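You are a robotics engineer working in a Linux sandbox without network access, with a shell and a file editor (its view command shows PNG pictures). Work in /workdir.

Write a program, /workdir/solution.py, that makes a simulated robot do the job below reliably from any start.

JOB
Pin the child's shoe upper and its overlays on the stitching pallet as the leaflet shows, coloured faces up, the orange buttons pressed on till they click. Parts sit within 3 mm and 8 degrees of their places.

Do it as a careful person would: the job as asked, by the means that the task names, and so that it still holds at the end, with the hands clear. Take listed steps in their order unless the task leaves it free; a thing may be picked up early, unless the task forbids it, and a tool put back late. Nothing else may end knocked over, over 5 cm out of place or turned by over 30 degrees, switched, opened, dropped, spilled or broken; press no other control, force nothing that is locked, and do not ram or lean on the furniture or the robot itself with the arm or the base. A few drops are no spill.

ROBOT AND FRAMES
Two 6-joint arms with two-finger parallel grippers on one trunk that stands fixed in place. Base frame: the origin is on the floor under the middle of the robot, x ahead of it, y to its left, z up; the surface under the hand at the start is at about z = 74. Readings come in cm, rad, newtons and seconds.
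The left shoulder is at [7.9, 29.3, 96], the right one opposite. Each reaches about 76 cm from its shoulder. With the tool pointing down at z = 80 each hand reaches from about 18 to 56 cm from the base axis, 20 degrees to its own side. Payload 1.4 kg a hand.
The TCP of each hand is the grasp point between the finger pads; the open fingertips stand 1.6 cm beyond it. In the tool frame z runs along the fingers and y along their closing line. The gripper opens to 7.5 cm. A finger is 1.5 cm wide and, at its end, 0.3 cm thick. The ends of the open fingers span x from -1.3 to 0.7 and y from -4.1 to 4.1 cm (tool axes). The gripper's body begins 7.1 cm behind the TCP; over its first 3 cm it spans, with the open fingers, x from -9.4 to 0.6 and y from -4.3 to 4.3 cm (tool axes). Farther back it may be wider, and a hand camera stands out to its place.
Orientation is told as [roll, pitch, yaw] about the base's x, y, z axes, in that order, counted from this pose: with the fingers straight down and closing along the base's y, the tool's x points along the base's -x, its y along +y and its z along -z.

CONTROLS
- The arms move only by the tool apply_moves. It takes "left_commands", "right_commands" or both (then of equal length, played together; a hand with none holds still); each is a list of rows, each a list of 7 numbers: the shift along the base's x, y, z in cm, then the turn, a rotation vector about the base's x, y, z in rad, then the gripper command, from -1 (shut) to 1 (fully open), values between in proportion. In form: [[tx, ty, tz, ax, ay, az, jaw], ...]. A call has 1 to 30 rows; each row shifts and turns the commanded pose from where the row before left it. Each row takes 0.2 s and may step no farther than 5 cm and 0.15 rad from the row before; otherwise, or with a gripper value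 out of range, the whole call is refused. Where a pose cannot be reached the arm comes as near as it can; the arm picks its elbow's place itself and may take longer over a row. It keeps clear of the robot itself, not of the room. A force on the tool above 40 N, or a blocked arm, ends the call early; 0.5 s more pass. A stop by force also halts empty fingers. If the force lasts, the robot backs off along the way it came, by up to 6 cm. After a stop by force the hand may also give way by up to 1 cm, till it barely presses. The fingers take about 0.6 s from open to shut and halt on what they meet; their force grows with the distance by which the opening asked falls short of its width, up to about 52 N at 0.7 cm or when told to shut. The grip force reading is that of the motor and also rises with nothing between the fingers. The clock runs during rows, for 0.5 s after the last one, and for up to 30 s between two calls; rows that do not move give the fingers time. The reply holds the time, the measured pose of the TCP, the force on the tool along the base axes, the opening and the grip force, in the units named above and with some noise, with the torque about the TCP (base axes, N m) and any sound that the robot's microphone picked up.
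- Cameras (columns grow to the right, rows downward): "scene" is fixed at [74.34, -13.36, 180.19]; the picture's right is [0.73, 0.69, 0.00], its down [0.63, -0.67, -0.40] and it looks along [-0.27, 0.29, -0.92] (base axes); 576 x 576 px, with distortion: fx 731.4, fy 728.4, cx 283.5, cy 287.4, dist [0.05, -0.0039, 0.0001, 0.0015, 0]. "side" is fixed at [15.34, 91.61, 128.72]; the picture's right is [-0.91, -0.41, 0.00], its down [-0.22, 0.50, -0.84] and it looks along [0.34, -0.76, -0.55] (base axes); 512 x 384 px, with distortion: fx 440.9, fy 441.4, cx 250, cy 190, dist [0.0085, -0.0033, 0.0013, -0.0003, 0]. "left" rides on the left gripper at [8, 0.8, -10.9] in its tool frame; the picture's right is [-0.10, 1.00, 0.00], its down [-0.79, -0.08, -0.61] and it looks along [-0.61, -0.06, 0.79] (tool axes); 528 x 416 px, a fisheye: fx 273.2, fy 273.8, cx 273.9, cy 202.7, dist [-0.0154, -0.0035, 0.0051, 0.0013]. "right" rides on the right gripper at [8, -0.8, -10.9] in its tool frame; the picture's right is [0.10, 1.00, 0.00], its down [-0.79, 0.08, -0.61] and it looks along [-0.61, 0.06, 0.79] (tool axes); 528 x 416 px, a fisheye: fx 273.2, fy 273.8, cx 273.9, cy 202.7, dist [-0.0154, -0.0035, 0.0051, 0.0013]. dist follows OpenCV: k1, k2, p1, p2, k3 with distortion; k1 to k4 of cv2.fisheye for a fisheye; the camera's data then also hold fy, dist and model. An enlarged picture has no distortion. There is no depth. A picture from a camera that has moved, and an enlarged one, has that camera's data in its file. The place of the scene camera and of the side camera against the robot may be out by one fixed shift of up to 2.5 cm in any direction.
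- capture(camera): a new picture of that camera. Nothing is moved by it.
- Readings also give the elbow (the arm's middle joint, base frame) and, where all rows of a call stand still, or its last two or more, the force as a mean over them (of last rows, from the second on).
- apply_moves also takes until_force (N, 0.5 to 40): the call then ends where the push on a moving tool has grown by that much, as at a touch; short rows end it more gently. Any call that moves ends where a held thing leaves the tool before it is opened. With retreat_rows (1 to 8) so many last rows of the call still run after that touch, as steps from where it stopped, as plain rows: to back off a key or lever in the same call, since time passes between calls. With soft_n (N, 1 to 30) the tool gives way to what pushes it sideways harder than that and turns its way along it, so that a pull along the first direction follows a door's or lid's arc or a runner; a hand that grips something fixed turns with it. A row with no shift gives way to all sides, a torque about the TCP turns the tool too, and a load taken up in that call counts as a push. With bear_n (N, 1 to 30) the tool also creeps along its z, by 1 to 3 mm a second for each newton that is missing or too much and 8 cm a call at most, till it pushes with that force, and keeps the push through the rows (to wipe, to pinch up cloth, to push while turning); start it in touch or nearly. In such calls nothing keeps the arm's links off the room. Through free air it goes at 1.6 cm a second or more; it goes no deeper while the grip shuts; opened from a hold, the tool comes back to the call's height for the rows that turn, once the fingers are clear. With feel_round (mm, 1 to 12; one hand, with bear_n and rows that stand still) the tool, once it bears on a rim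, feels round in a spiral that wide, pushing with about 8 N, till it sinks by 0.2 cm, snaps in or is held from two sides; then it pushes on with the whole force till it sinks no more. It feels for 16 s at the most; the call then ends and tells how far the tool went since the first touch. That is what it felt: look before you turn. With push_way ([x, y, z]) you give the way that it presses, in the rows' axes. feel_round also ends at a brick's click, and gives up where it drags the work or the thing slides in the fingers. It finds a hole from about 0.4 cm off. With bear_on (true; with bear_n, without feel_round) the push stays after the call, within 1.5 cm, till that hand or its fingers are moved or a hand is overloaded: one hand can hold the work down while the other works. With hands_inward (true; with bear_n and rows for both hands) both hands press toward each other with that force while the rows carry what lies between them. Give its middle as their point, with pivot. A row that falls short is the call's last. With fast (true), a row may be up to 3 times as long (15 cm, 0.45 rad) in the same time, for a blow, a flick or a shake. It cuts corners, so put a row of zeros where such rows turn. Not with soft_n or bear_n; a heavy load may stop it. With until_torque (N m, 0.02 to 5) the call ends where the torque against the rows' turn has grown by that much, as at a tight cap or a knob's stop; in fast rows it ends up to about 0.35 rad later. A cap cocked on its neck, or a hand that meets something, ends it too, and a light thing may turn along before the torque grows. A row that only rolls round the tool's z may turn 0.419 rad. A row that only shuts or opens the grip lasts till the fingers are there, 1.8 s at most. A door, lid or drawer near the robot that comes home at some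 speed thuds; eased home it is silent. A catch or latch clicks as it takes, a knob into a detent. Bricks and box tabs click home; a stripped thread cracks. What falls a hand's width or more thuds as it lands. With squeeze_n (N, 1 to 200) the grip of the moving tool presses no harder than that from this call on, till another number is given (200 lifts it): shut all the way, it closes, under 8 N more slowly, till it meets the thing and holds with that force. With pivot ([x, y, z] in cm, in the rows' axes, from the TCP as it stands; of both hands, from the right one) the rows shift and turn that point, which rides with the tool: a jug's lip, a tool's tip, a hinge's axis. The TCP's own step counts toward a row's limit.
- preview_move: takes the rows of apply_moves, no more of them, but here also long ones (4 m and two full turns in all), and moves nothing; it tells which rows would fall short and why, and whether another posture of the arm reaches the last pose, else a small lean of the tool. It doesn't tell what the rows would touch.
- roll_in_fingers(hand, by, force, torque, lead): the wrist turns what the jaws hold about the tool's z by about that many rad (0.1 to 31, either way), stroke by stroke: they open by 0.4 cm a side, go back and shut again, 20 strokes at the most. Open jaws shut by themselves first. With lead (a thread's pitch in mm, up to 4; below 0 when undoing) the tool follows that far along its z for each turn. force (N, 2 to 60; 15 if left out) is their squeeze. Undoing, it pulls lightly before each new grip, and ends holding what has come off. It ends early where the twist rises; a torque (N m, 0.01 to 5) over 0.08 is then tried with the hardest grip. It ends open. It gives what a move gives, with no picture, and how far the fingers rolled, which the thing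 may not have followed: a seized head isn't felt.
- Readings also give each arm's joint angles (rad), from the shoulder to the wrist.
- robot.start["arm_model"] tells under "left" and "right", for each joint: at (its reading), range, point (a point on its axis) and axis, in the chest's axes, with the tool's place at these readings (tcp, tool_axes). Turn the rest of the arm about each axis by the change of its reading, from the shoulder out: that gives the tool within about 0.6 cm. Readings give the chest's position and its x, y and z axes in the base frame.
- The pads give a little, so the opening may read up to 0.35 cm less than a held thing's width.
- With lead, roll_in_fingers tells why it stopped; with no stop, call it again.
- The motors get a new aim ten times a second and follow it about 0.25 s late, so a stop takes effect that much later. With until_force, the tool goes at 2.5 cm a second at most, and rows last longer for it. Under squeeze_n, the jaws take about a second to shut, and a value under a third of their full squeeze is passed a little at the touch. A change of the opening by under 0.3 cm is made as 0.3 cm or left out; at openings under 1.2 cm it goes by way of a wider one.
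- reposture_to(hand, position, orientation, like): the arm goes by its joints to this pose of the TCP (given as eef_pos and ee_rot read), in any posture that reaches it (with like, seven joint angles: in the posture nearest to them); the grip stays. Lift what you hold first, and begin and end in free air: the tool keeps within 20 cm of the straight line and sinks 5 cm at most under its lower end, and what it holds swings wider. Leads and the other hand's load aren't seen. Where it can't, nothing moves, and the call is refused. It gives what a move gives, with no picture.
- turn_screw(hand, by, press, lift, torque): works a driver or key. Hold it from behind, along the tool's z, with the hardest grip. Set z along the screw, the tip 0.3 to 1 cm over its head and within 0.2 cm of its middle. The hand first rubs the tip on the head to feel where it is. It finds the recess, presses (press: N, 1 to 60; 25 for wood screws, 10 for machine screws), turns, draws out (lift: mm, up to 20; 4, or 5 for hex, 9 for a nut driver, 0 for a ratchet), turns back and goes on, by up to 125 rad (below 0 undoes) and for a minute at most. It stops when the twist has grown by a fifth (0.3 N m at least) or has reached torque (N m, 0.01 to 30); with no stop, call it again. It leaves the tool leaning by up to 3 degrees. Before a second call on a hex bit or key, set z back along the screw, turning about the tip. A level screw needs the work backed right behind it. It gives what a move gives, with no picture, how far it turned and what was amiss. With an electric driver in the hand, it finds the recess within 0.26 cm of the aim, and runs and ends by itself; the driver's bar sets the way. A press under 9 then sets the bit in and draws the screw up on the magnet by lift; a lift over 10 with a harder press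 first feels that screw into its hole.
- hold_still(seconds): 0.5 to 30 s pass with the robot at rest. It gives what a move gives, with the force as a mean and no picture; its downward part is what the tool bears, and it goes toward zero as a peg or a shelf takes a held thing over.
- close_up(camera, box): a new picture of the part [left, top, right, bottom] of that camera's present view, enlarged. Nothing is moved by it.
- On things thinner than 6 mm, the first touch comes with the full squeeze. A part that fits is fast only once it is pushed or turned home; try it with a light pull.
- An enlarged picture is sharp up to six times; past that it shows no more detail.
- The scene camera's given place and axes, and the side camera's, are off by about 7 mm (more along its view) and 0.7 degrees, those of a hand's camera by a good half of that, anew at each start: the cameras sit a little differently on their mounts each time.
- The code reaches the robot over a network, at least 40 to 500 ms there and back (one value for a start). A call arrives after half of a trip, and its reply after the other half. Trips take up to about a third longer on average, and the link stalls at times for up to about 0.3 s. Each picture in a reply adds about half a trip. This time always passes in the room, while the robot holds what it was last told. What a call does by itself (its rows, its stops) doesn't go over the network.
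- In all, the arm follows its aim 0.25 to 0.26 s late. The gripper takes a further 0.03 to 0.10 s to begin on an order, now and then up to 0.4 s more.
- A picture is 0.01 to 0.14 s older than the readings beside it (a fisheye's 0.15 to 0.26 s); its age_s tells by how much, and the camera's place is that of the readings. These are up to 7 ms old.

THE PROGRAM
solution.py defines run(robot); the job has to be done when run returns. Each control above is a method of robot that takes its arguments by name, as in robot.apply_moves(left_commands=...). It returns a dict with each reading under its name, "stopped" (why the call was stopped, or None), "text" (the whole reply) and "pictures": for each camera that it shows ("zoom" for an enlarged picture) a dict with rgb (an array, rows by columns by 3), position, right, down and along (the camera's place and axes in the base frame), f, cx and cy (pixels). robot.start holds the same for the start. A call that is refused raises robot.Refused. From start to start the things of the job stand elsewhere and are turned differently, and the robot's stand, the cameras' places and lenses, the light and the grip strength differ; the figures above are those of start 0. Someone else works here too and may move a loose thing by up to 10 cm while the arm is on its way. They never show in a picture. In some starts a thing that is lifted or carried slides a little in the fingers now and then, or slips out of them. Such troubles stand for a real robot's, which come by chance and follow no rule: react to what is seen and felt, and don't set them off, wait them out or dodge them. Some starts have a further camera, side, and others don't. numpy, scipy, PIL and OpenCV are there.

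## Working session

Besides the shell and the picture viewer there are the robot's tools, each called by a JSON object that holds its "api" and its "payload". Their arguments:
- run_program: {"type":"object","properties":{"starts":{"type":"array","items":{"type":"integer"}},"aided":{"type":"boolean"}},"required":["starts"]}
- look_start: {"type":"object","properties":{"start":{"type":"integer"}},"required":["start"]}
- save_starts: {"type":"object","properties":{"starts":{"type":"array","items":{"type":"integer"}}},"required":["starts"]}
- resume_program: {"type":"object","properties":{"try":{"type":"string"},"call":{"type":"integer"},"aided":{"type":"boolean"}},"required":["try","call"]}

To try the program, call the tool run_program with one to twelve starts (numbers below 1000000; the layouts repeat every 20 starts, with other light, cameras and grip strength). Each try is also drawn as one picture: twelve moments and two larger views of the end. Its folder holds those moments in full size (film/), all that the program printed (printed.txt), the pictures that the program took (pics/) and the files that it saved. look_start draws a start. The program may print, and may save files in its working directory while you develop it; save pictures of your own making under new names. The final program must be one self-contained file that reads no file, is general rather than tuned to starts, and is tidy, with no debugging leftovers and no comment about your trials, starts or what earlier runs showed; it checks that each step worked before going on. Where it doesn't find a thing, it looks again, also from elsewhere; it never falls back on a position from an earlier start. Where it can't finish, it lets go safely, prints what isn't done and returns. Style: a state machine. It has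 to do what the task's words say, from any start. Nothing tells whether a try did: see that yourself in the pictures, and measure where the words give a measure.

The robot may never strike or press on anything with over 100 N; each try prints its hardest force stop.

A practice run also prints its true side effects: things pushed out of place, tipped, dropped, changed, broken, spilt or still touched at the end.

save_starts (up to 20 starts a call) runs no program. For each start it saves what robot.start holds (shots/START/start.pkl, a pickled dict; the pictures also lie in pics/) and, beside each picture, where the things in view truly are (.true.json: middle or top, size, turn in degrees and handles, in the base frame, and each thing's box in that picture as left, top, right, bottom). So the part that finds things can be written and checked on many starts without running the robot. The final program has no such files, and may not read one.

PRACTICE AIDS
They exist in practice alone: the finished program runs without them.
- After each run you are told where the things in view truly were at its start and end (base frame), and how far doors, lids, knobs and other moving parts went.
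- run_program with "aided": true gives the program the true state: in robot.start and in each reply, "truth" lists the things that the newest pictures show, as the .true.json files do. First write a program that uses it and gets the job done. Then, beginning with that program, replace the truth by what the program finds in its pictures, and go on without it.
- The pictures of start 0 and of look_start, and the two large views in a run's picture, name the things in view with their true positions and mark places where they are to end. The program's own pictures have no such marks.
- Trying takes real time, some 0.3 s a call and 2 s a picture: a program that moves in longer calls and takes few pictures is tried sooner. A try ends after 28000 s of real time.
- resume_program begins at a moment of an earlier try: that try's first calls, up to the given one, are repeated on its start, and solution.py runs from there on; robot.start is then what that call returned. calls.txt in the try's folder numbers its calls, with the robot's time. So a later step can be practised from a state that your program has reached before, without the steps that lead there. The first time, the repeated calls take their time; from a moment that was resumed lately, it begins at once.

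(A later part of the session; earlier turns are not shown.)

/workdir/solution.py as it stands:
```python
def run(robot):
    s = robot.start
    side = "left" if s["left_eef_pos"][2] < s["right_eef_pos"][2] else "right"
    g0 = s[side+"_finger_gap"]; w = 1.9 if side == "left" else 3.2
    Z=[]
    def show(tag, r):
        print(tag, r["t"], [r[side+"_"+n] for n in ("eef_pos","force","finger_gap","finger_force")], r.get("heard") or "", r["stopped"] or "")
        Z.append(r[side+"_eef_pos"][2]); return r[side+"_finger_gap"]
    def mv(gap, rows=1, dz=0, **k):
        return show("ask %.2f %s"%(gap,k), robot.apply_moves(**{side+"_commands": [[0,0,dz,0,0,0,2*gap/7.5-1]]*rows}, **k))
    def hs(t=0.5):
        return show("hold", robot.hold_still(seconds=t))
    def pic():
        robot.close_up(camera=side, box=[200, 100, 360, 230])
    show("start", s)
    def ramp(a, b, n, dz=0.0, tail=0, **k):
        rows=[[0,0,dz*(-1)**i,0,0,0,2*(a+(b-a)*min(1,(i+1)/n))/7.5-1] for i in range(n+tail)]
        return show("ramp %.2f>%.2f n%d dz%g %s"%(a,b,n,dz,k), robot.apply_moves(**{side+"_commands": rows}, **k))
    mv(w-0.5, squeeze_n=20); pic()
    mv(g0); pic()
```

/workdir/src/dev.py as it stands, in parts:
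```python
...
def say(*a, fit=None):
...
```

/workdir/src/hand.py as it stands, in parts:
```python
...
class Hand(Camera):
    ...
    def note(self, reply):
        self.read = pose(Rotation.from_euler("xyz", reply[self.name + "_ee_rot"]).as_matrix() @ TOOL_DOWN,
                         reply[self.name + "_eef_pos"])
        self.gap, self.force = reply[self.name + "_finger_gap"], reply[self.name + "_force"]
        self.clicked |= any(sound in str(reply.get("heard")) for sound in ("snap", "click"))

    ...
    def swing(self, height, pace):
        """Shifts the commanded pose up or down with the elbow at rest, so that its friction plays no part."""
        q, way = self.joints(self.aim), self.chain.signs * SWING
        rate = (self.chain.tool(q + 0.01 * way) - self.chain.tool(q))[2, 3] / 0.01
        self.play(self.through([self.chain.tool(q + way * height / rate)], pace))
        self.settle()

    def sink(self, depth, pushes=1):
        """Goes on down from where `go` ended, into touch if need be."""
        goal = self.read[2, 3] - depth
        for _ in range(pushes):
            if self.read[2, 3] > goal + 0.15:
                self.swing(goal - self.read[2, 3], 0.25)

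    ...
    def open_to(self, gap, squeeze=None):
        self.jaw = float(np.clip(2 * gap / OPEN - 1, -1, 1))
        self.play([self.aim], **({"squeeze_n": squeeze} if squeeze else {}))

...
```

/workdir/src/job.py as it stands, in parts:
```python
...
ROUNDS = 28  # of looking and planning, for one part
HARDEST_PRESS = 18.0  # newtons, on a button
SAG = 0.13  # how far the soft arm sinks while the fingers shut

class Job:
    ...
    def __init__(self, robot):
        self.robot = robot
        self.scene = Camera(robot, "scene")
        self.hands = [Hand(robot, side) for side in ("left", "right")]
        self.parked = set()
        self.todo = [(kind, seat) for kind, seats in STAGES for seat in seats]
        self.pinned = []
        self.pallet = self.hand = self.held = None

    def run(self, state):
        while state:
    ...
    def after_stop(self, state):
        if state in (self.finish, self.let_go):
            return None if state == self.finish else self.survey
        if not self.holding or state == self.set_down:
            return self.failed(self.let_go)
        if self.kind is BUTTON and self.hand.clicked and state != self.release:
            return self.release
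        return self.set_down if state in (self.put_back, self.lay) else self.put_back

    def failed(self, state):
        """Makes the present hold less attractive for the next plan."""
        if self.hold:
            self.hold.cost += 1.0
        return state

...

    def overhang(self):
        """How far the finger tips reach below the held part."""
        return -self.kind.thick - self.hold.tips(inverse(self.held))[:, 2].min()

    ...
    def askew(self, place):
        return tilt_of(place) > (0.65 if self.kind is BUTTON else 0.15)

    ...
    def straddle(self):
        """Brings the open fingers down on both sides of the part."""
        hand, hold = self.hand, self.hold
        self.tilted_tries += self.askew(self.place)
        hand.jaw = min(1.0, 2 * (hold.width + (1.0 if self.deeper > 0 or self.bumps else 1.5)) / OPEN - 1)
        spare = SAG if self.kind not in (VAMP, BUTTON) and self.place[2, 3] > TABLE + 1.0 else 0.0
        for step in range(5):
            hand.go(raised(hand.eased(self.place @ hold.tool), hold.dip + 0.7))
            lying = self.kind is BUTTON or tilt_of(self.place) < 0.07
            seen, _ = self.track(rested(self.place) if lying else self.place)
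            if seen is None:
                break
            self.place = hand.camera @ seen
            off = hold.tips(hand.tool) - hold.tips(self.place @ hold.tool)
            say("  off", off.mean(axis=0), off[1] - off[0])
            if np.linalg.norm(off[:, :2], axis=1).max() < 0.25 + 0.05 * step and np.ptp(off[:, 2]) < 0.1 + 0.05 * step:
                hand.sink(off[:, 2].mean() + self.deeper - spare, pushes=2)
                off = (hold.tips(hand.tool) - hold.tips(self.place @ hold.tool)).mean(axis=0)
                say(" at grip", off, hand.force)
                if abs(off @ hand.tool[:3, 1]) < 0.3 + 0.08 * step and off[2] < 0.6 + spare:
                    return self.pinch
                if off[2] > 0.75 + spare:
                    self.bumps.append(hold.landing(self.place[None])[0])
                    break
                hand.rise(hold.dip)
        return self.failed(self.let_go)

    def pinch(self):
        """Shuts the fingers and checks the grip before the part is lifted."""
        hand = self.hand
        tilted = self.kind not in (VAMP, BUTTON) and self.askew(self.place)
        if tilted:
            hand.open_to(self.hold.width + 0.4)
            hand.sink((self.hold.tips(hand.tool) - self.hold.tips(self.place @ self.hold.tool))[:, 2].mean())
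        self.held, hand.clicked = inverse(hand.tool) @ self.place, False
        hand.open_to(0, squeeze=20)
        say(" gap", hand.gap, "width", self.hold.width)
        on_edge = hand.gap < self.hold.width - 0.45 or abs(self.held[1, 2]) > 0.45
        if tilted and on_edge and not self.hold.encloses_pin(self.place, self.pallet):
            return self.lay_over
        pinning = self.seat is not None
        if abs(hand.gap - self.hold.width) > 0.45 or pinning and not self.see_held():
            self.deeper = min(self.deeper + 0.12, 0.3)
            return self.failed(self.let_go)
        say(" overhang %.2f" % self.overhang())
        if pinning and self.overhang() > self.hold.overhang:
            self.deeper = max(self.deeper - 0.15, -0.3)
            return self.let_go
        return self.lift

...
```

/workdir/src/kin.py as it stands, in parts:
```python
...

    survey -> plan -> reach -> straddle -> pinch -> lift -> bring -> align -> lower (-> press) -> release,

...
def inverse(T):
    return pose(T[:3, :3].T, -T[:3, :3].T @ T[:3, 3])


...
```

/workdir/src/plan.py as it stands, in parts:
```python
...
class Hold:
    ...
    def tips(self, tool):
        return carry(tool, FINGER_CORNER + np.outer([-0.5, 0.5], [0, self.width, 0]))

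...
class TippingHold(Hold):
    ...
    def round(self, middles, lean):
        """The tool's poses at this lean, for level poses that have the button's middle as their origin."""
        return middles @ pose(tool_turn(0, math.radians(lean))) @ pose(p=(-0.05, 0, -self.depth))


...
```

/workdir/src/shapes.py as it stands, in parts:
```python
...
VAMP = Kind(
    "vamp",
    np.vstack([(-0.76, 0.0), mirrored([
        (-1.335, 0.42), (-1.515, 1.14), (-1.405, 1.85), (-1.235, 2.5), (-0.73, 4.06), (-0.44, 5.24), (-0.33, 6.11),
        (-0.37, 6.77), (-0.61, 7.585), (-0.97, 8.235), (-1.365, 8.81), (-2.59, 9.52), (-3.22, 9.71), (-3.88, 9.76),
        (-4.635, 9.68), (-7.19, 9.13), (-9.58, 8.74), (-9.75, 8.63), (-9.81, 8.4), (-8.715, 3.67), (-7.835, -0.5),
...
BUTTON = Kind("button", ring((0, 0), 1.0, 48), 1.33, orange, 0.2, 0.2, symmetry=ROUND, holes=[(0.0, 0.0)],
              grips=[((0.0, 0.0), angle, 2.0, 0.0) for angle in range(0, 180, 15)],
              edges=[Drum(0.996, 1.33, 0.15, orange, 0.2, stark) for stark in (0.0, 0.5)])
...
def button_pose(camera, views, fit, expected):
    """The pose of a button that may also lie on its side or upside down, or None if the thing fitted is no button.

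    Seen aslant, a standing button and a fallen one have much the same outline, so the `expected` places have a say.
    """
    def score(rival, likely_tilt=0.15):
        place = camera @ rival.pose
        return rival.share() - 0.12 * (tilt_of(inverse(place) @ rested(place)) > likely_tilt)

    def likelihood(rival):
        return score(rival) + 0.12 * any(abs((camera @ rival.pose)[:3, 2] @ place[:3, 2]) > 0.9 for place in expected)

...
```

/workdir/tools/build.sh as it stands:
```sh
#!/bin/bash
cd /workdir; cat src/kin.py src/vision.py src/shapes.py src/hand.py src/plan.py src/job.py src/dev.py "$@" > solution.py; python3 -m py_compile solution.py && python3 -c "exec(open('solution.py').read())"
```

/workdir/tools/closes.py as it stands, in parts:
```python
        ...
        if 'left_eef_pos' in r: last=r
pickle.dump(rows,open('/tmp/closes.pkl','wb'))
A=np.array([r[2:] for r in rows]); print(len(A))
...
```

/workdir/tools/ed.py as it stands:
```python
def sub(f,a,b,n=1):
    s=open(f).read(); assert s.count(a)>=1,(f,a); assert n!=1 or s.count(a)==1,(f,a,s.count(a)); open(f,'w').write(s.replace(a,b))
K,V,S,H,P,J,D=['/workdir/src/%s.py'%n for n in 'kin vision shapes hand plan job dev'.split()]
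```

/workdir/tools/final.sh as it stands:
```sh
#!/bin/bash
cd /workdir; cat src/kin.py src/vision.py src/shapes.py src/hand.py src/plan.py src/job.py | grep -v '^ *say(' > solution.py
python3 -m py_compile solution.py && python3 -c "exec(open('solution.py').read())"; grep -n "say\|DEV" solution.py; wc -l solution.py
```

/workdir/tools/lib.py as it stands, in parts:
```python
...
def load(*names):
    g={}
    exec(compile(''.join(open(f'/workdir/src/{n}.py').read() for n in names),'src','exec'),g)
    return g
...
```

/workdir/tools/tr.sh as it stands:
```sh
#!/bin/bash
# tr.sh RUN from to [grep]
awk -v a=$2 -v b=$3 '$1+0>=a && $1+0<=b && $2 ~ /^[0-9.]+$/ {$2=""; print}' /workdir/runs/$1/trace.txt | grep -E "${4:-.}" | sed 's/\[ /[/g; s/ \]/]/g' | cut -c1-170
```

View /tmp/a.png

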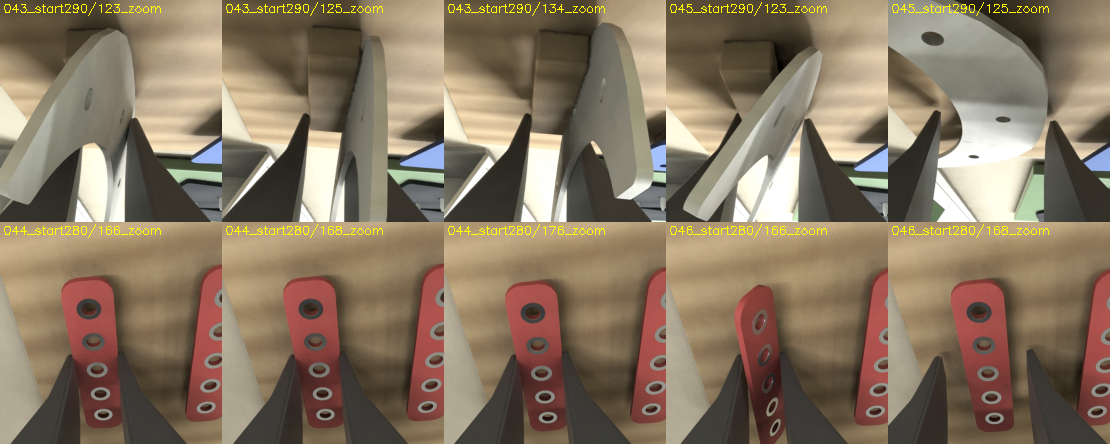

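```bash
cd /workdir; python3 - <<'E'
import pickle,numpy as np,collections
rows=pickle.load(open('/tmp/closes.pkl','rb'))
d=collections.defaultdict(list)
for r in rows:
    if abs(r[2]-r[3])<=.45: d[r[2]].append(r[3]-r[2])
for w in sorted(d): print(w,len(d[w]),np.percentile(d[w],[0,5,50,95,100]).round(2))
import sys; sys.path.insert(0,'tools')
from ed import *
sub(H,'''        self.gap, self.force = reply[self.name + "_finger_gap"], reply[self.name + "_force"]
''','''        self.gap, self.squeeze, self.force = (reply[f"{self.name}_{key}"] for key in ("finger_gap", "finger_force", "force"))
''')
sub(J,'''                off = (hold.tips(hand.tool) - hold.tips(self.place @ hold.tool)).mean(axis=0)
''','''                off = self.tips_off().mean(axis=0)
''')
sub(J,'''            off = hold.tips(hand.tool) - hold.tips(self.place @ hold.tool)
''','''            off = self.tips_off()
''')
sub(J,'''                    return self.pinch
''','''                    return self.pinch if self.kind in (VAMP, BUTTON) else self.close_in
''')
sub(J,'''    def overhang(self):
''','''    def tips_off(self):
        """How far each finger tip is from where the hold wants it."""
        return self.hold.tips(self.hand.tool) - self.hold.tips(self.place @ self.hold.tool)

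    def overhang(self):
''')
sub(J,'''    def pinch(self):
        """Shuts the fingers and checks the grip before the part is lifted."""
        hand = self.hand
        tilted = self.kind not in (VAMP, BUTTON) and self.askew(self.place)
        if tilted:
            hand.open_to(self.hold.width + 0.4)
            hand.sink((self.hold.tips(hand.tool) - self.hold.tips(self.place @ self.hold.tool))[:, 2].mean())
        self.held, hand.clicked = inverse(hand.tool) @ self.place, False
''','''    def close_in(self):
        """Narrows the fingers on an overlay in steps, and not so far that they could turn it on edge.

        The soft arm sinks while the fingers move, and a sinking finger tips a part over what it lies on.
        """
        hand, width = self.hand, self.hold.width
        if self.askew(self.place):
            hand.open_to(width + 0.4)
            hand.sink(self.tips_off()[:, 2].mean())
            return self.pinch
        hand.open_to(width + 0.6)
        too_deep = -self.tips_off()[:, 2].mean() - self.deeper
        say(" narrowed", self.tips_off().mean(axis=0), hand.force)
        if too_deep > 0.3:
            hand.swing(0.6 * too_deep, 0.25)
        for gap in (width + 0.15, width - 0.5):
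            hand.open_to(gap, squeeze=SQUEEZE)
            say(" step", self.tips_off().mean(axis=0), hand.force, hand.gap, hand.squeeze)
        if hand.squeeze > SQUEEZE / 3:
            return self.pinch
        if self.tips_off()[:, 2].mean() > -0.2:
            self.deeper = min(self.deeper + 0.12, 0.3)
        hand.open_to(width + 1.5)
        return self.failed(self.let_go)

    def pinch(self):
        """Shuts the fingers and checks the grip before the part is lifted."""
        hand = self.hand
        tilted = self.kind not in (VAMP, BUTTON) and self.askew(self.place)
        self.held, hand.clicked = inverse(hand.tool) @ self.place, False
''')
sub(J,"hand.open_to(0, squeeze=20)","hand.open_to(0, squeeze=SQUEEZE)")
sub(J,"HARDEST_PRESS = 18.0  # newtons, on a button\n","SQUEEZE, HARDEST_PRESS = 20, 18.0  # newtons: the grip on a part, the push on a button\n")
sub(K,"straddle -> pinch -> lift","straddle (-> close_in) -> pinch -> lift")
open('/tmp/u.py','w').write('\nDEV["until"]=lambda l: "PINNED eyestay" in l or " scan" in l\nDEV["most"]=260\n')
E
sed -n '/^OPEN/,/^BUTTON/p' /dev/null; grep -n "grips\|Kind(" src/shapes.py | head -20; tools/build.sh /tmp/u.py
```

```text
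1.8 125 [-0.11 -0.1  -0.09 -0.07 -0.06]
1.9 4 [-0.42 -0.39 -0.22 -0.13 -0.12]
2.0 153 [-0.22 -0.13 -0.09 -0.06 -0.06]
2.1 1 [-0.01 -0.01 -0.01 -0.01 -0.01]
2.65 2 [-0.1  -0.1  -0.07 -0.04 -0.04]
3.15 9 [-0.2  -0.2  -0.17 -0.1  -0.09]
3.17 24 [-0.15 -0.13 -0.06 -0.02 -0.01]
3.2 38 [-0.11 -0.09 -0.04 -0.01  0.  ]
4.2 129 [-0.14 -0.11 -0.09 -0.08  0.35]
5.1 4 [-0.14 -0.14 -0.14 -0.14 -0.14]
6.76 39 [-0.28 -0.15 -0.09  0.01  0.07]
6.82 25 [-0.28 -0.2  -0.09  0.07  0.11]
17:    `tapered` grips are those on edges that are not parallel. `edges` replace the plain outline, lying and held.
20:    def __init__(self, name, outline, thick, tone, contrast, pitch, symmetry=1, holes=(), eyes=(), grips=(), tapered=(), edges=None):
22:        self.pitch, self.symmetry, self.grips, self.tapered = pitch, symmetry, [*grips, *tapered], tapered
53:PALLET = Kind("pallet", mirrored([(11.78, -11.78), (11.78, 11.78)]), 1.0, green, 0.08, 0.5, symmetry=4)
54:VAMP = Kind(
63:    grips=[((4.55, 0.48), -12.5, 6.82, 0.0), ((-4.56, 0.32), 12.5, 6.76, 0.0)])
64:TOE_CAP = Kind(
70:    grips=[((0.0, 0.03), 90.0, 3.17, 0.0), ((-2.0, 0.2), 79.0, 3.2, 0.3), ((2.0, 0.2), 101.0, 3.2, 0.3)],
73:EYESTAY = Kind(
78:    grips=[((x, 0.0), 90.0, 1.8, cost) for x, cost in [(0.0, 0.0), (-1.5, 1.5), (1.5, 1.5), (-2.9, 6.5), (2.9, 6.5)]])
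79:PANEL = Kind(
84:    grips=[((0.0, 0.0), 90.0, 4.2, 0.0)], tapered=[((0.0, 1.67), 0.0, 5.1, 4.0)])
85:BUTTON = Kind("button", ring((0, 0), 1.0, 48), 1.33, orange, 0.2, 0.2, symmetry=ROUND, holes=[(0.0, 0.0)],
86:              grips=[((0.0, 0.0), angle, 2.0, 0.0) for angle in range(0, 180, 15)],
```

```bash
cd /workdir; sed -i 's/self\.gap, self\.squeeze, self\.force/self.gap, self.grip_force, self.force/' src/hand.py; sed -i 's/hand\.squeeze/hand.grip_force/g' src/job.py; tools/build.sh /tmp/u.py
```

```text
(no output)
```

{"api": "run_program", "payload": {"starts": [290,213,217]}}

```text
start 290: the program ran to its end; ended at 419 s after 231 calls; force stops 3, the hardest at 40 N; side effects: none; picture: runs/047_start290/film.png
truly, at the start (base frame, cm): stitching pallet middle [45.8, 11.0, 75.2], turned -91.0 degrees; mesh vamp middle [47.3, 40.5, 75.9], turned -95.0 degrees; toe cap middle [61.6, -11.4, 75.7], turned -84.0 degrees; eyestay middle [48.4, -12.7, 75.7], turned 6.0 degrees; side panel middle [53.6, -7.8, 75.7], turned 96.0 degrees; eyestay middle [43.4, -13.2, 75.7], turned 6.0 degrees; side panel middle [54.5, -16.5, 75.7], turned -84.0 degrees; clamp button middle [35.3, 26.5, 74.6], turned 23.0 degrees; clamp button middle [33.1, 36.7, 74.6], turned -45.0 degrees; clamp button middle [32.7, -16.0, 74.6], turned -56.0 degrees; last heel middle [40.5, -29.0, 77.0], turned -98.0 degrees; overlay board middle [52.9, -12.3, 74.8], turned -84.0 degrees; instep block middle [54.3, -29.1, 75.3], turned -84.0 degrees; last thimble middle [38.0, -46.2, 77.3], turned -90.0 degrees; vamp rest middle [46.8, 40.6, 74.8], turned -95.0 degrees; parts block middle [38.0, -49.0, 76.1], turned -90.0 degrees
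truly, at the end (base frame, cm): stitching pallet middle [45.8, 11.0, 75.2], turned -91.0 degrees; mesh vamp middle [46.2, 11.0, 75.2], turned -91.0 degrees; toe cap middle [40.0, 11.1, 75.5], turned -91.0 degrees; eyestay middle [48.4, -12.7, 75.7], turned 6.0 degrees; side panel middle [53.6, -7.7, 75.7], turned 96.0 degrees; eyestay middle [49.2, 13.8, 75.5], turned 85.0 degrees; side panel middle [54.5, -16.5, 75.7], turned -84.0 degrees; clamp button middle [35.3, 26.5, 74.6], turned 23.0 degrees; clamp button middle [33.1, 36.7, 74.6], turned -45.0 degrees; clamp button middle [32.7, -16.0, 74.6], turned -56.0 degrees; leaflet middle [73.1, 20.4, 87.3], turned -88.0 degrees; vamp rest middle [46.8, 40.6, 74.8], turned -95.0 degrees; overlay board middle [52.8, -12.2, 74.8], turned -84.0 degrees; thumb screw middle [38.0, -51.8, 77.3], turned -90.0 degrees; last thimble middle [38.0, -46.2, 77.3], turned -90.0 degrees; parts block middle [38.0, -49.0, 76.1], turned -90.0 degrees
straddle was stopped: stopped in row 3 (right hand): the force on the tool passed its limit at 40 N (the readings are from after the stop); the commanded pose is now the measured one
straddle was stopped: stopped in row 7 (right hand): the force on the tool passed its limit at 40 N (the readings are from after the stop); the commanded pose is now the measured one
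straddle was stopped: stopped in row 3 (right hand): the force on the tool passed its limit at 40 N (the readings are from after the stop); the commanded pose is now the measured one

start 213: the program ran to its end; ended at 437 s after 261 calls; force stops 0; side effects: none; picture: runs/047_start213/film.png
truly, at the start (base frame, cm): stitching pallet middle [52.3, 1.2, 75.2], turned -85.0 degrees; mesh vamp middle [54.9, 28.8, 75.9], turned -84.0 degrees; toe cap middle [63.5, -21.9, 75.7], turned -86.0 degrees; eyestay middle [50.3, -22.8, 75.7], turned 4.0 degrees; side panel middle [55.7, -18.0, 75.7], turned 94.0 degrees; eyestay middle [45.3, -23.1, 75.7], turned 4.0 degrees; side panel middle [56.3, -26.8, 75.7], turned -86.0 degrees; clamp button middle [35.4, 12.6, 74.6], turned 169.0 degrees; clamp button middle [35.3, 3.4, 74.6], turned -51.0 degrees; clamp button middle [38.4, 22.5, 74.6], turned -91.0 degrees; last heel middle [45.5, -39.0, 77.0], turned -98.0 degrees; overlay board middle [54.8, -22.5, 74.8], turned -86.0 degrees; instep block middle [59.3, -39.1, 75.3], turned -84.0 degrees; vamp rest middle [54.4, 28.7, 74.8], turned -84.0 degrees; last thimble middle [43.0, -56.2, 77.3], turned -90.0 degrees; parts block middle [43.0, -59.0, 76.1], turned -90.0 degrees
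truly, at the end (base frame, cm): stitching pallet middle [52.3, 1.2, 75.2], turned -85.0 degrees; mesh vamp middle [52.7, 1.3, 75.2], turned -85.0 degrees; toe cap middle [46.6, -0.6, 76.4], turned -95.0 degrees; eyestay middle [50.3, -22.8, 75.7], turned 4.0 degrees; side panel middle [55.7, -18.0, 75.7], turned 94.0 degrees; eyestay middle [45.3, -23.1, 75.7], turned 4.0 degrees; side panel middle [56.3, -26.8, 75.7], turned -86.0 degrees; clamp button middle [35.4, 12.6, 74.6], turned 169.0 degrees; clamp button middle [35.3, 3.4, 74.6], turned -51.0 degrees; clamp button middle [38.4, 22.5, 74.6], turned -91.0 degrees; overlay board middle [54.8, -22.5, 74.8], turned -86.0 degrees; vamp rest middle [54.4, 28.7, 74.8], turned -84.0 degrees; leaflet middle [79.9, 14.3, 87.3], turned -81.0 degrees; last thimble middle [43.0, -56.2, 77.3], turned -90.0 degrees; thumb screw middle [43.0, -61.8, 77.3], turned -90.0 degrees; parts block middle [43.0, -59.0, 76.1], turned -90.0 degrees
lift was stopped: stopped in row 4 (right hand): the held thing left the tool; the commanded pose is now the measured one
bring was stopped: stopped in row 17 (right hand): the held thing left the tool; the commanded pose is now the measured one
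dev: call cap

start 217: the program ran to its end; ended at 421 s after 233 calls; force stops 0; side effects: none; picture: runs/047_start217/film.png
truly, at the start (base frame, cm): stitching pallet middle [54.0, 7.0, 75.2], turned -90.0 degrees; mesh vamp middle [55.5, 35.7, 75.9], turned -83.0 degrees; toe cap middle [62.1, -15.2, 75.7], turned -83.0 degrees; eyestay middle [49.0, -16.7, 75.7], turned 7.0 degrees; side panel middle [54.1, -11.7, 75.7], turned 97.0 degrees; eyestay middle [44.0, -17.3, 75.7], turned 7.0 degrees; side panel middle [55.1, -20.4, 75.7], turned -83.0 degrees; clamp button middle [37.4, 11.0, 74.6], turned -39.0 degrees; clamp button middle [36.8, 22.6, 74.6], turned 85.0 degrees; clamp button middle [69.4, -1.8, 74.6], turned 66.0 degrees; last thimble middle [43.0, -51.2, 77.3], turned -90.0 degrees; thumb screw middle [43.0, -56.8, 77.3], turned -90.0 degrees; parts block middle [43.0, -54.0, 76.1], turned -90.0 degrees; last heel middle [45.5, -34.0, 77.0], turned -98.0 degrees; last stand middle [57.5, -54.0, 75.7], turned -180.0 degrees; vamp rest middle [55.0, 35.6, 74.8], turned -83.0 degrees
truly, at the end (base frame, cm): stitching pallet middle [54.0, 7.0, 75.2], turned -90.0 degrees; mesh vamp middle [54.5, 7.0, 75.2], turned -90.0 degrees; toe cap middle [48.2, 7.0, 75.5], turned -90.0 degrees; eyestay middle [57.4, 9.9, 75.5], turned 86.0 degrees; side panel middle [54.1, -11.7, 75.7], turned 97.0 degrees; eyestay middle [44.0, -17.3, 75.7], turned 7.0 degrees; side panel middle [55.1, -20.4, 75.7], turned -83.0 degrees; clamp button middle [37.4, 11.0, 74.6], turned -39.0 degrees; clamp button middle [36.8, 22.6, 74.6], turned 85.0 degrees; clamp button middle [69.4, -1.8, 74.6], turned 66.0 degrees; leaflet middle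 [82.5, 8.7, 87.3], turned -91.0 degrees; vamp rest middle [55.0, 35.6, 74.8], turned -83.0 degrees; overlay board middle [53.4, -16.2, 74.8], turned -83.0 degrees; thumb screw middle [43.0, -56.8, 77.3], turned -90.0 degrees; last thimble middle [43.0, -51.2, 77.3], turned -90.0 degrees; parts block middle [43.0, -54.0, 76.1], turned -90.0 degrees
```

```bash
cd /workdir; for s in 290 213 217; do echo == $s; tools/tr.sh 047_start$s 60 400 "move |at grip|narrowed| step| gap|overhang|PINNED|let_go|STOP|Trace" | grep -v " part "; done
```

```text
== 290
66  PINNED vamp
71  move toe cap right lean 36 width 3.2 cost 11.1 [59.17 -9.54] -> [37.32 12.84] True
81  STOPPED stopped in row 3 (right hand): the force on the tool passed its limit at 40 N (the readings are from after the stop); the commanded pose is now the measured o
81  let_go
90  move toe cap right lean 36 width 3.2 cost 13.1 [59.19 -9.47] -> [37.32 12.84] True
95  STOPPED stopped in row 7 (right hand): the force on the tool passed its limit at 40 N (the readings are from after the stop); the commanded pose is now the measured o
95  let_go
103  move toe cap right lean 36 width 3.2 cost 15.3 [59.23 -9.45] -> [37.32 12.84] True
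112  STOPPED stopped in row 3 (right hand): the force on the tool passed its limit at 40 N (the readings are from after the stop); the commanded pose is now the measured 
112  let_go
120  move toe cap right lean 41 width 3.2 cost 15.6 [59.26 -9.42] -> [37.32 12.84] True
138  at grip [0.13 0.01 -0.05] [-3.5, -1.9, 0.3]
139  narrowed [0.1 0.06 -0.02] [-2.6, -1.5, 0.5]
140  step [0.17 0.12 0.03] [-0.5, 0.0, 0.3] 3.5 0.1
141  step [0.16 0.1 0.01] [-6.4, -1.6, 0.8] 3.16 16.4
142  gap 3.14 width 3.2
144  overhang 0.14
173  PINNED toe cap
180  move eyestay left lean 28 width 1.8 cost 4.2 [42.41 -11.31] -> [47.83 15.71] True
194  at grip [0.08 0.2 0.27] [-1.4, 0.3, 0.0]
195  narrowed [0.15 0.17 0.41] [4.2, -4.3, -1.8]
196  step [0.15 0.09 0.35] [-0.3, -1.2, 0.7] 2.06 0.1
197  step [0.2 0.06 0.34] [0.2, -0.5, -0.2] 1.7 16.4
198  gap 1.7 width 1.8
200  overhang -0.20
231  PINNED eyestay
== 213
75  PINNED vamp
80  move toe cap right lean 36 width 2.65 cost 13.4 [60. -24.65] -> [43.29 -1.92] True
92  at grip [0.29 0.1 0.23] [-1.7, 0.0, 0.2]
93  narrowed [0.28 0.12 0.12] [-4.2, -0.9, 0.7]
94  step [0.32 0.13 0.01] [1.8, -0.2, 0.9] 2.81 0.0
95  step [0.22 0.18 -0.19] [8.8, 1.2, 0.2] 2.31 18.2
96  gap 2.31 width 2.65
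98  overhang 0.10
172  let_go
180  move toe cap right lean 20 width 3.17 cost 2.5 [33.44 -22.66] -> [43.29 -1.92] True
196  at grip [-0.04 0.12 0.3] [-3.7, -1.2, 6.2]
197  narrowed [0.31 0.19 0.31] [-1.2, -1.6, 5.5]
198  step [0.27 0.17 0.3] [-1.1, -0.8, 5.4] 3.23 0.7
199  step [0.28 0.21 0.31] [-0.5, -1.2, 6.9] 3.08 19.3
200  gap 3.06 width 3.17
202  overhang -0.15
203  STOPPED stopped in row 4 (right hand): the held thing left the tool; the commanded pose is now the measured one
203  let_go
211  move toe cap right lean 10 width 3.17 cost 2.8 [33.2 -22.66] -> [43.29 -1.92] True
224  at grip [0.18 -0.09 0.3] [-4.3, -1.1, 8.3]
225  narrowed [0.36 -0.07 0.31] [-1.6, -0.5, 7.6]
226  step [0.37 -0.07 0.31] [-1.6, -1.0, 7.2] 3.46 0.1
227  step [0.59 -0.01 0.33] [-2.0, -0.8, 8.0] 3.13 17.6
228  gap 3.13 width 3.17
230  overhang -0.24
236  STOPPED stopped in row 17 (right hand): the held thing left the tool; the commanded pose is now the measured one
241  let_go
250  move toe cap left lean 20 width 3.17 cost 2.5 [43.6 -3.06] -> [43.29 -1.92] True
257  move toe cap left lean 20 width 3.17 cost 3.0 [43.43 -2.93] -> [43.3 -1.93] True
== 217
68  PINNED vamp
73  move toe cap right lean 36 width 2.65 cost 15.7 [60.52 -14.] -> [46.74 8.65] True
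96  at grip [0.3 0.12 0.04] [-0.9, -0.1, 0.6]
97  narrowed [0.34 0.12 0.03] [6.9, 0.6, 0.5]
98  step [-0.02 0.07 -0.53] [-7.7, -1.4, -0.2] 2.8 0.1
99  step [0.19 0.06 -0.2] [-3.7, -0.7, 0.0] 2.58 19.0
100  gap 2.58 width 2.65
102  overhang 0.56
127  PINNED toe cap
134  move eyestay right lean 10 width 1.8 cost 12.0 [48.78 -15.25] -> [36.5 -4.] False
148  at grip [0.13 0.04 0.14] [-0.4, -1.6, -0.2]
149  narrowed [0.01 0.04 -0.06] [-0.3, -0.8, 0.1]
150  step [-0.05 0.05 -0.22] [1.0, -0.2, -0.1] 1.99 0.0
151  step [-0.02 0.06 -0.19] [-2.9, -0.9, 0.1] 1.71 18.8
152  gap 1.71 width 1.8
152  overhang 0.32
169  let_go
178  move eyestay left lean 28 width 1.8 cost 4.1 [36.59 -3.81] -> [57.29 11.42] True
197  at grip [-0.14 -0.2 0.19] [-3.0, 2.2, 3.2]
198  narrowed [0.14 -0.33 0.2] [-0.8, 0.6, 2.4]
199  step [-0.06 -0.34 0.18] [-1.1, 0.6, 3.3] 1.93 0.5
200  step [-0.12 -0.33 0.19] [-1.4, 0.9, 2.0] 1.71 20.7
201  gap 1.71 width 1.8
203  overhang -0.05
233  PINNED eyestay
```

```bash
cd /workdir; python3 - <<'E'
import glob,re,numpy as np,collections
R=[]
for f in sorted(glob.glob('runs/01[5-8]_*/trace.txt')+glob.glob('runs/047_*/trace.txt')):
    cur=None
    for l in open(f):
        w=l.split()
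        if ' move ' in l and ' lean ' in l:
            cur=dict(f=f[5:17],n=w[0],kind=l.split(' move ')[1].split(' left ')[0].split(' right ')[0],lean=int(w[w.index('lean')+1]),width=float(w[w.index('width')+1]),pin=w[-1],slip=False,pb=False,oh=None,z=None); R.append(cur)
        elif cur is None: continue
        elif ' part [' in l and cur['oh'] is None and 'g' not in cur: cur['z']=float(re.findall(r'-?[\d.]+',l.split('part')[1])[2])
        elif ' at grip' in l: cur['g']=float(re.findall(r'-?[\d.]+',l.split('grip')[1])[2])
        elif ' overhang' in l: cur['oh']=float(w[-1])
        elif 'left the tool' in l: cur['slip']=True
        elif w[2:]==['put_back']: cur['pb']=True
R=[r for r in R if r['oh'] is not None and r['kind'] not in('vamp','button') and r['z']]
for tab in (True,False):
  for pin in ('True','False'):
    S=[r for r in R if (r['z']<75)==tab and r['pin']==pin]
    if S: print('table' if tab else 'raised',pin,len(S),'overhang',np.percentile([r['oh'] for r in S],[0,10,50,90,100]).round(2),'g',np.percentile([r['g'] for r in S],[0,10,50,90,100]).round(2))
for r in R:
    if r['slip'] or r['pb']: print(r)
print([ (r['f'],r['kind'],r['oh']) for r in R if r['oh']<-0.14 and r['pin']=='True'])
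E
tools/tr.sh 047_start213 98 245 "miss|put_back|lift_off|lay|laid|STOP| part " | cut -c1-150 | awk 'NR<12 || NR>28'
```

```text
table True 43 overhang [-0.24 -0.15 -0.07  0.02  0.57] g [-0.12  0.14  0.18  0.3   0.37]
raised True 152 overhang [-0.2   0.11  0.38  0.64  1.32] g [-0.72 -0.14  0.01  0.21  0.41]
raised False 39 overhang [-0.12 -0.01  0.13  0.29  0.81] g [-0.2  -0.14  0.01  0.15  0.52]
{'f': '015_start143', 'n': '366', 'kind': 'side panel', 'lean': 28, 'width': 4.2, 'pin': 'True', 'slip': True, 'pb': True, 'oh': -0.07, 'z': 74.6, 'g': 0.18}
{'f': '015_start151', 'n': '241', 'kind': 'eyestay', 'lean': 0, 'width': 1.8, 'pin': 'True', 'slip': False, 'pb': True, 'oh': 0.55, 'z': 76.02, 'g': -0.04}
{'f': '018_start234', 'n': '374', 'kind': 'side panel', 'lean': 36, 'width': 4.2, 'pin': 'True', 'slip': True, 'pb': True, 'oh': 0.25, 'z': 75.33, 'g': 0.07}
{'f': '047_start213', 'n': '80', 'kind': 'toe cap', 'lean': 36, 'width': 2.65, 'pin': 'True', 'slip': False, 'pb': True, 'oh': 0.1, 'z': 75.96, 'g': 0.23}
{'f': '047_start213', 'n': '180', 'kind': 'toe cap', 'lean': 20, 'width': 3.17, 'pin': 'True', 'slip': True, 'pb': False, 'oh': -0.15, 'z': 73.66, 'g': 0.3}
{'f': '047_start213', 'n': '211', 'kind': 'toe cap', 'lean': 10, 'width': 3.17, 'pin': 'True', 'slip': True, 'pb': True, 'oh': -0.24, 'z': 73.65, 'g': 0.3}
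[('015_start151', 'toe cap', -0.17), ('015_start152', 'toe cap', -0.15), ('016_start211', 'toe cap', -0.21), ('018_start219', 'toe cap', -0.2), ('047_start213', 'toe cap', -0.15), ('047_start213', 'toe cap', -0.24), ('047_start290', 'eyestay', -0.2)]
98  part [60.68 -24.16 76.43] tilt [-0.6 11.2] moved [0.35 0.61 0.51] [(91, 174), (0, 0)]
103  part [60.04 -24.73 78.81] tilt [-2. 12.5] moved [-0.25 -0.54 0.35] [(74, 174), (17, 36)]
107  part [43.36 -2.67 78.73] tilt [0.5 -0.5] moved [0.03 -0.7 0.02] [(157, 180), (31, 36)]
107  miss [0.97 0.01] mean [0.88 0.] z 3.16 3.28
111  part [43.29 -1.77 77.54] tilt [-0.4 -0.3] moved [-0.01 0. 0.01] [(148, 178), (34, 36)]
116  part [44.04 -0.53 78.31] tilt [-0.2 0.3] moved [0.02 -0. -0.02] [(142, 179), (32, 36)]
116  miss [-1.22 0.96] mean [-1.22 0.95] z 2.92 2.98
120  part [43.33 -1.81 77.71] tilt [-0.4 -0.] moved [-0.02 -0.01 0.01] [(151, 179), (32, 36)]
120  miss [-0.06 0.13] mean [-0.06 0.13] z 2.36 2.39
129  part [43.35 -1.87 77.04] tilt [-0.5 0.1] moved [0.03 0. -0.03] [(166, 180), (32, 36)]
134  part [40.98 -1.78 78.91] tilt [0.5 0.] moved [-0. -0.01 -0.] [(145, 179), (32, 36)]
235  part [33.13 -23.3 76.15] tilt [1. 0.1] moved [0.01 -0.22 0.22] [(96, 132), (29, 30)]
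236  STOPPED stopped in row 17 (right hand): the held thing left the tool; the commanded pose is now the measured one
236  put_back
239  lay
241  laid [-0.02 0.18 2.94] [-0.7, 0.0, 0.6]
```

```bash
cd /workdir; python3 - <<'E'
import sys; sys.path.insert(0,'tools')
from ed import *
sub(J,'''        too_deep = -self.tips_off()[:, 2].mean() - self.deeper
''','''        too_high = self.tips_off()[:, 2].mean() + self.deeper
''')
sub(J,'''        if too_deep > 0.3:
            hand.swing(0.6 * too_deep, 0.25)
''','''        if abs(too_high) > 0.3:
            hand.swing(-0.6 * too_high, 0.25)
''')
sub(J,"the `expected`","the `expected`") if False else None
E
tools/final.sh; awk 'length>140{print FNR": "length}' solution.py; sed -n 1,12p solution.py; sed -n '/def straddle/,/def lift(/p' solution.py; cp solution.py final_048.py; cp -r src src_bak12
```

```text
758:    Seen aslant, a standing button and a fallen one have much the same outline, so the `expected` places have a say.
1838 solution.py
"""Pins a shoe upper and its overlays on the stitching pallet and presses the three buttons on.

The order is the leaflet's: vamp, toe cap, eyestays, side panels, buttons. `Job` is the state machine; each part goes

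    survey -> plan -> reach -> straddle (-> close_in) -> pinch -> lift -> bring -> align -> lower (-> press) -> release,

by way of the table (lay -> set_down -> let_go) where no single grip reaches from the part to its pins.
A part that slips out is looked for anew; one that has fallen over is first set right (lay, lay_over).
Things are found and measured by fitting their outlines to the pictures. Lengths are in cm, angles in radians
unless they are a grip's heading or lean, and poses are 4 x 4 matrices.
"""

    def straddle(self):
        """Brings the open fingers down on both sides of the part."""
        hand, hold = self.hand, self.hold
        self.tilted_tries += self.askew(self.place)
        hand.jaw = min(1.0, 2 * (hold.width + (1.0 if self.deeper > 0 or self.bumps else 1.5)) / OPEN - 1)
        spare = SAG if self.kind not in (VAMP, BUTTON) and self.place[2, 3] > TABLE + 1.0 else 0.0
        for step in range(5):
            hand.go(raised(hand.eased(self.place @ hold.tool), hold.dip + 0.7))
            lying = self.kind is BUTTON or tilt_of(self.place) < 0.07
            seen, _ = self.track(rested(self.place) if lying else self.place)
            if seen is None:
                break
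            self.place = hand.camera @ seen
            off = self.tips_off()
            if np.linalg.norm(off[:, :2], axis=1).max() < 0.25 + 0.05 * step and np.ptp(off[:, 2]) < 0.1 + 0.05 * step:
                hand.sink(off[:, 2].mean() + self.deeper - spare, pushes=2)
                off = self.tips_off().mean(axis=0)
                if abs(off @ hand.tool[:3, 1]) < 0.3 + 0.08 * step and off[2] < 0.6 + spare:
                    return self.pinch if self.kind in (VAMP, BUTTON) else self.close_in
                if off[2] > 0.75 + spare:
                    self.bumps.append(hold.landing(self.place[None])[0])
                    break
                hand.rise(hold.dip)
        return self.failed(self.let_go)

    def close_in(self):
        """Narrows the fingers on an overlay in steps, and not so far that they could turn it on edge.

        The soft arm sinks while the fingers move, and a sinking finger tips a part over what it lies on.
        """
        hand, width = self.hand, self.hold.width
        if self.askew(self.place):
            hand.open_to(width + 0.4)
            hand.sink(self.tips_off()[:, 2].mean())
            return self.pinch
        hand.open_to(width + 0.6)
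        too_high = self.tips_off()[:, 2].mean() + self.deeper
        if abs(too_high) > 0.3:
            hand.swing(-0.6 * too_high, 0.25)
        for gap in (width + 0.15, width - 0.5):
            hand.open_to(gap, squeeze=SQUEEZE)
        if hand.grip_force > SQUEEZE / 3:
            return self.pinch
        if self.tips_off()[:, 2].mean() > -0.2:
            self.deeper = min(self.deeper + 0.12, 0.3)
        hand.open_to(width + 1.5)
        return self.failed(self.let_go)

    def pinch(self):
        """Shuts the fingers and checks the grip before the part is lifted."""
        hand = self.hand
        tilted = self.kind not in (VAMP, BUTTON) and self.askew(self.place)
        self.held, hand.clicked = inverse(hand.tool) @ self.place, False
        hand.open_to(0, squeeze=SQUEEZE)
        on_edge = hand.gap < self.hold.width - 0.45 or abs(self.held[1, 2]) > 0.45
        if tilted and on_edge and not self.hold.encloses_pin(self.place, self.pallet):
            return self.lay_over
        pinning = self.seat is not None
        if abs(hand.gap - self.hold.width) > 0.45 or pinning and not self.see_held():
            self.deeper = min(self.deeper + 0.12, 0.3)
            return self.failed(self.let_go)
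        if pinning and self.overhang() > self.hold.overhang:
            self.deeper = max(self.deeper - 0.15, -0.3)
            return self.let_go
        return self.lift

    def lift(self):
```

```bash
cd /workdir; python3 - <<'E'
import sys; sys.path.insert(0,'tools')
from ed import *
sub(J,'''        hand, width = self.hand, self.hold.width
        if self.askew''','''        hand, width = self.hand, self.hold.width
        self.held = inverse(hand.tool) @ self.place
        if self.askew''')
sub(J,'''        hand.open_to(width + 1.5)
''','''        self.held = None
        hand.open_to(width + 1.5)
''')
sub(J,"if not self.holding or state == self.set_down:","if not self.holding or state in (self.close_in, self.set_down):")
E
tools/final.sh; awk 'length>140{print FNR": "length}' solution.py; cp solution.py final_048.py; rm -r src_bak12; cp -r src src_bak12
```

```text
758:    Seen aslant, a standing button and a fallen one have much the same outline, so the `expected` places have a say.
1840 solution.py
```

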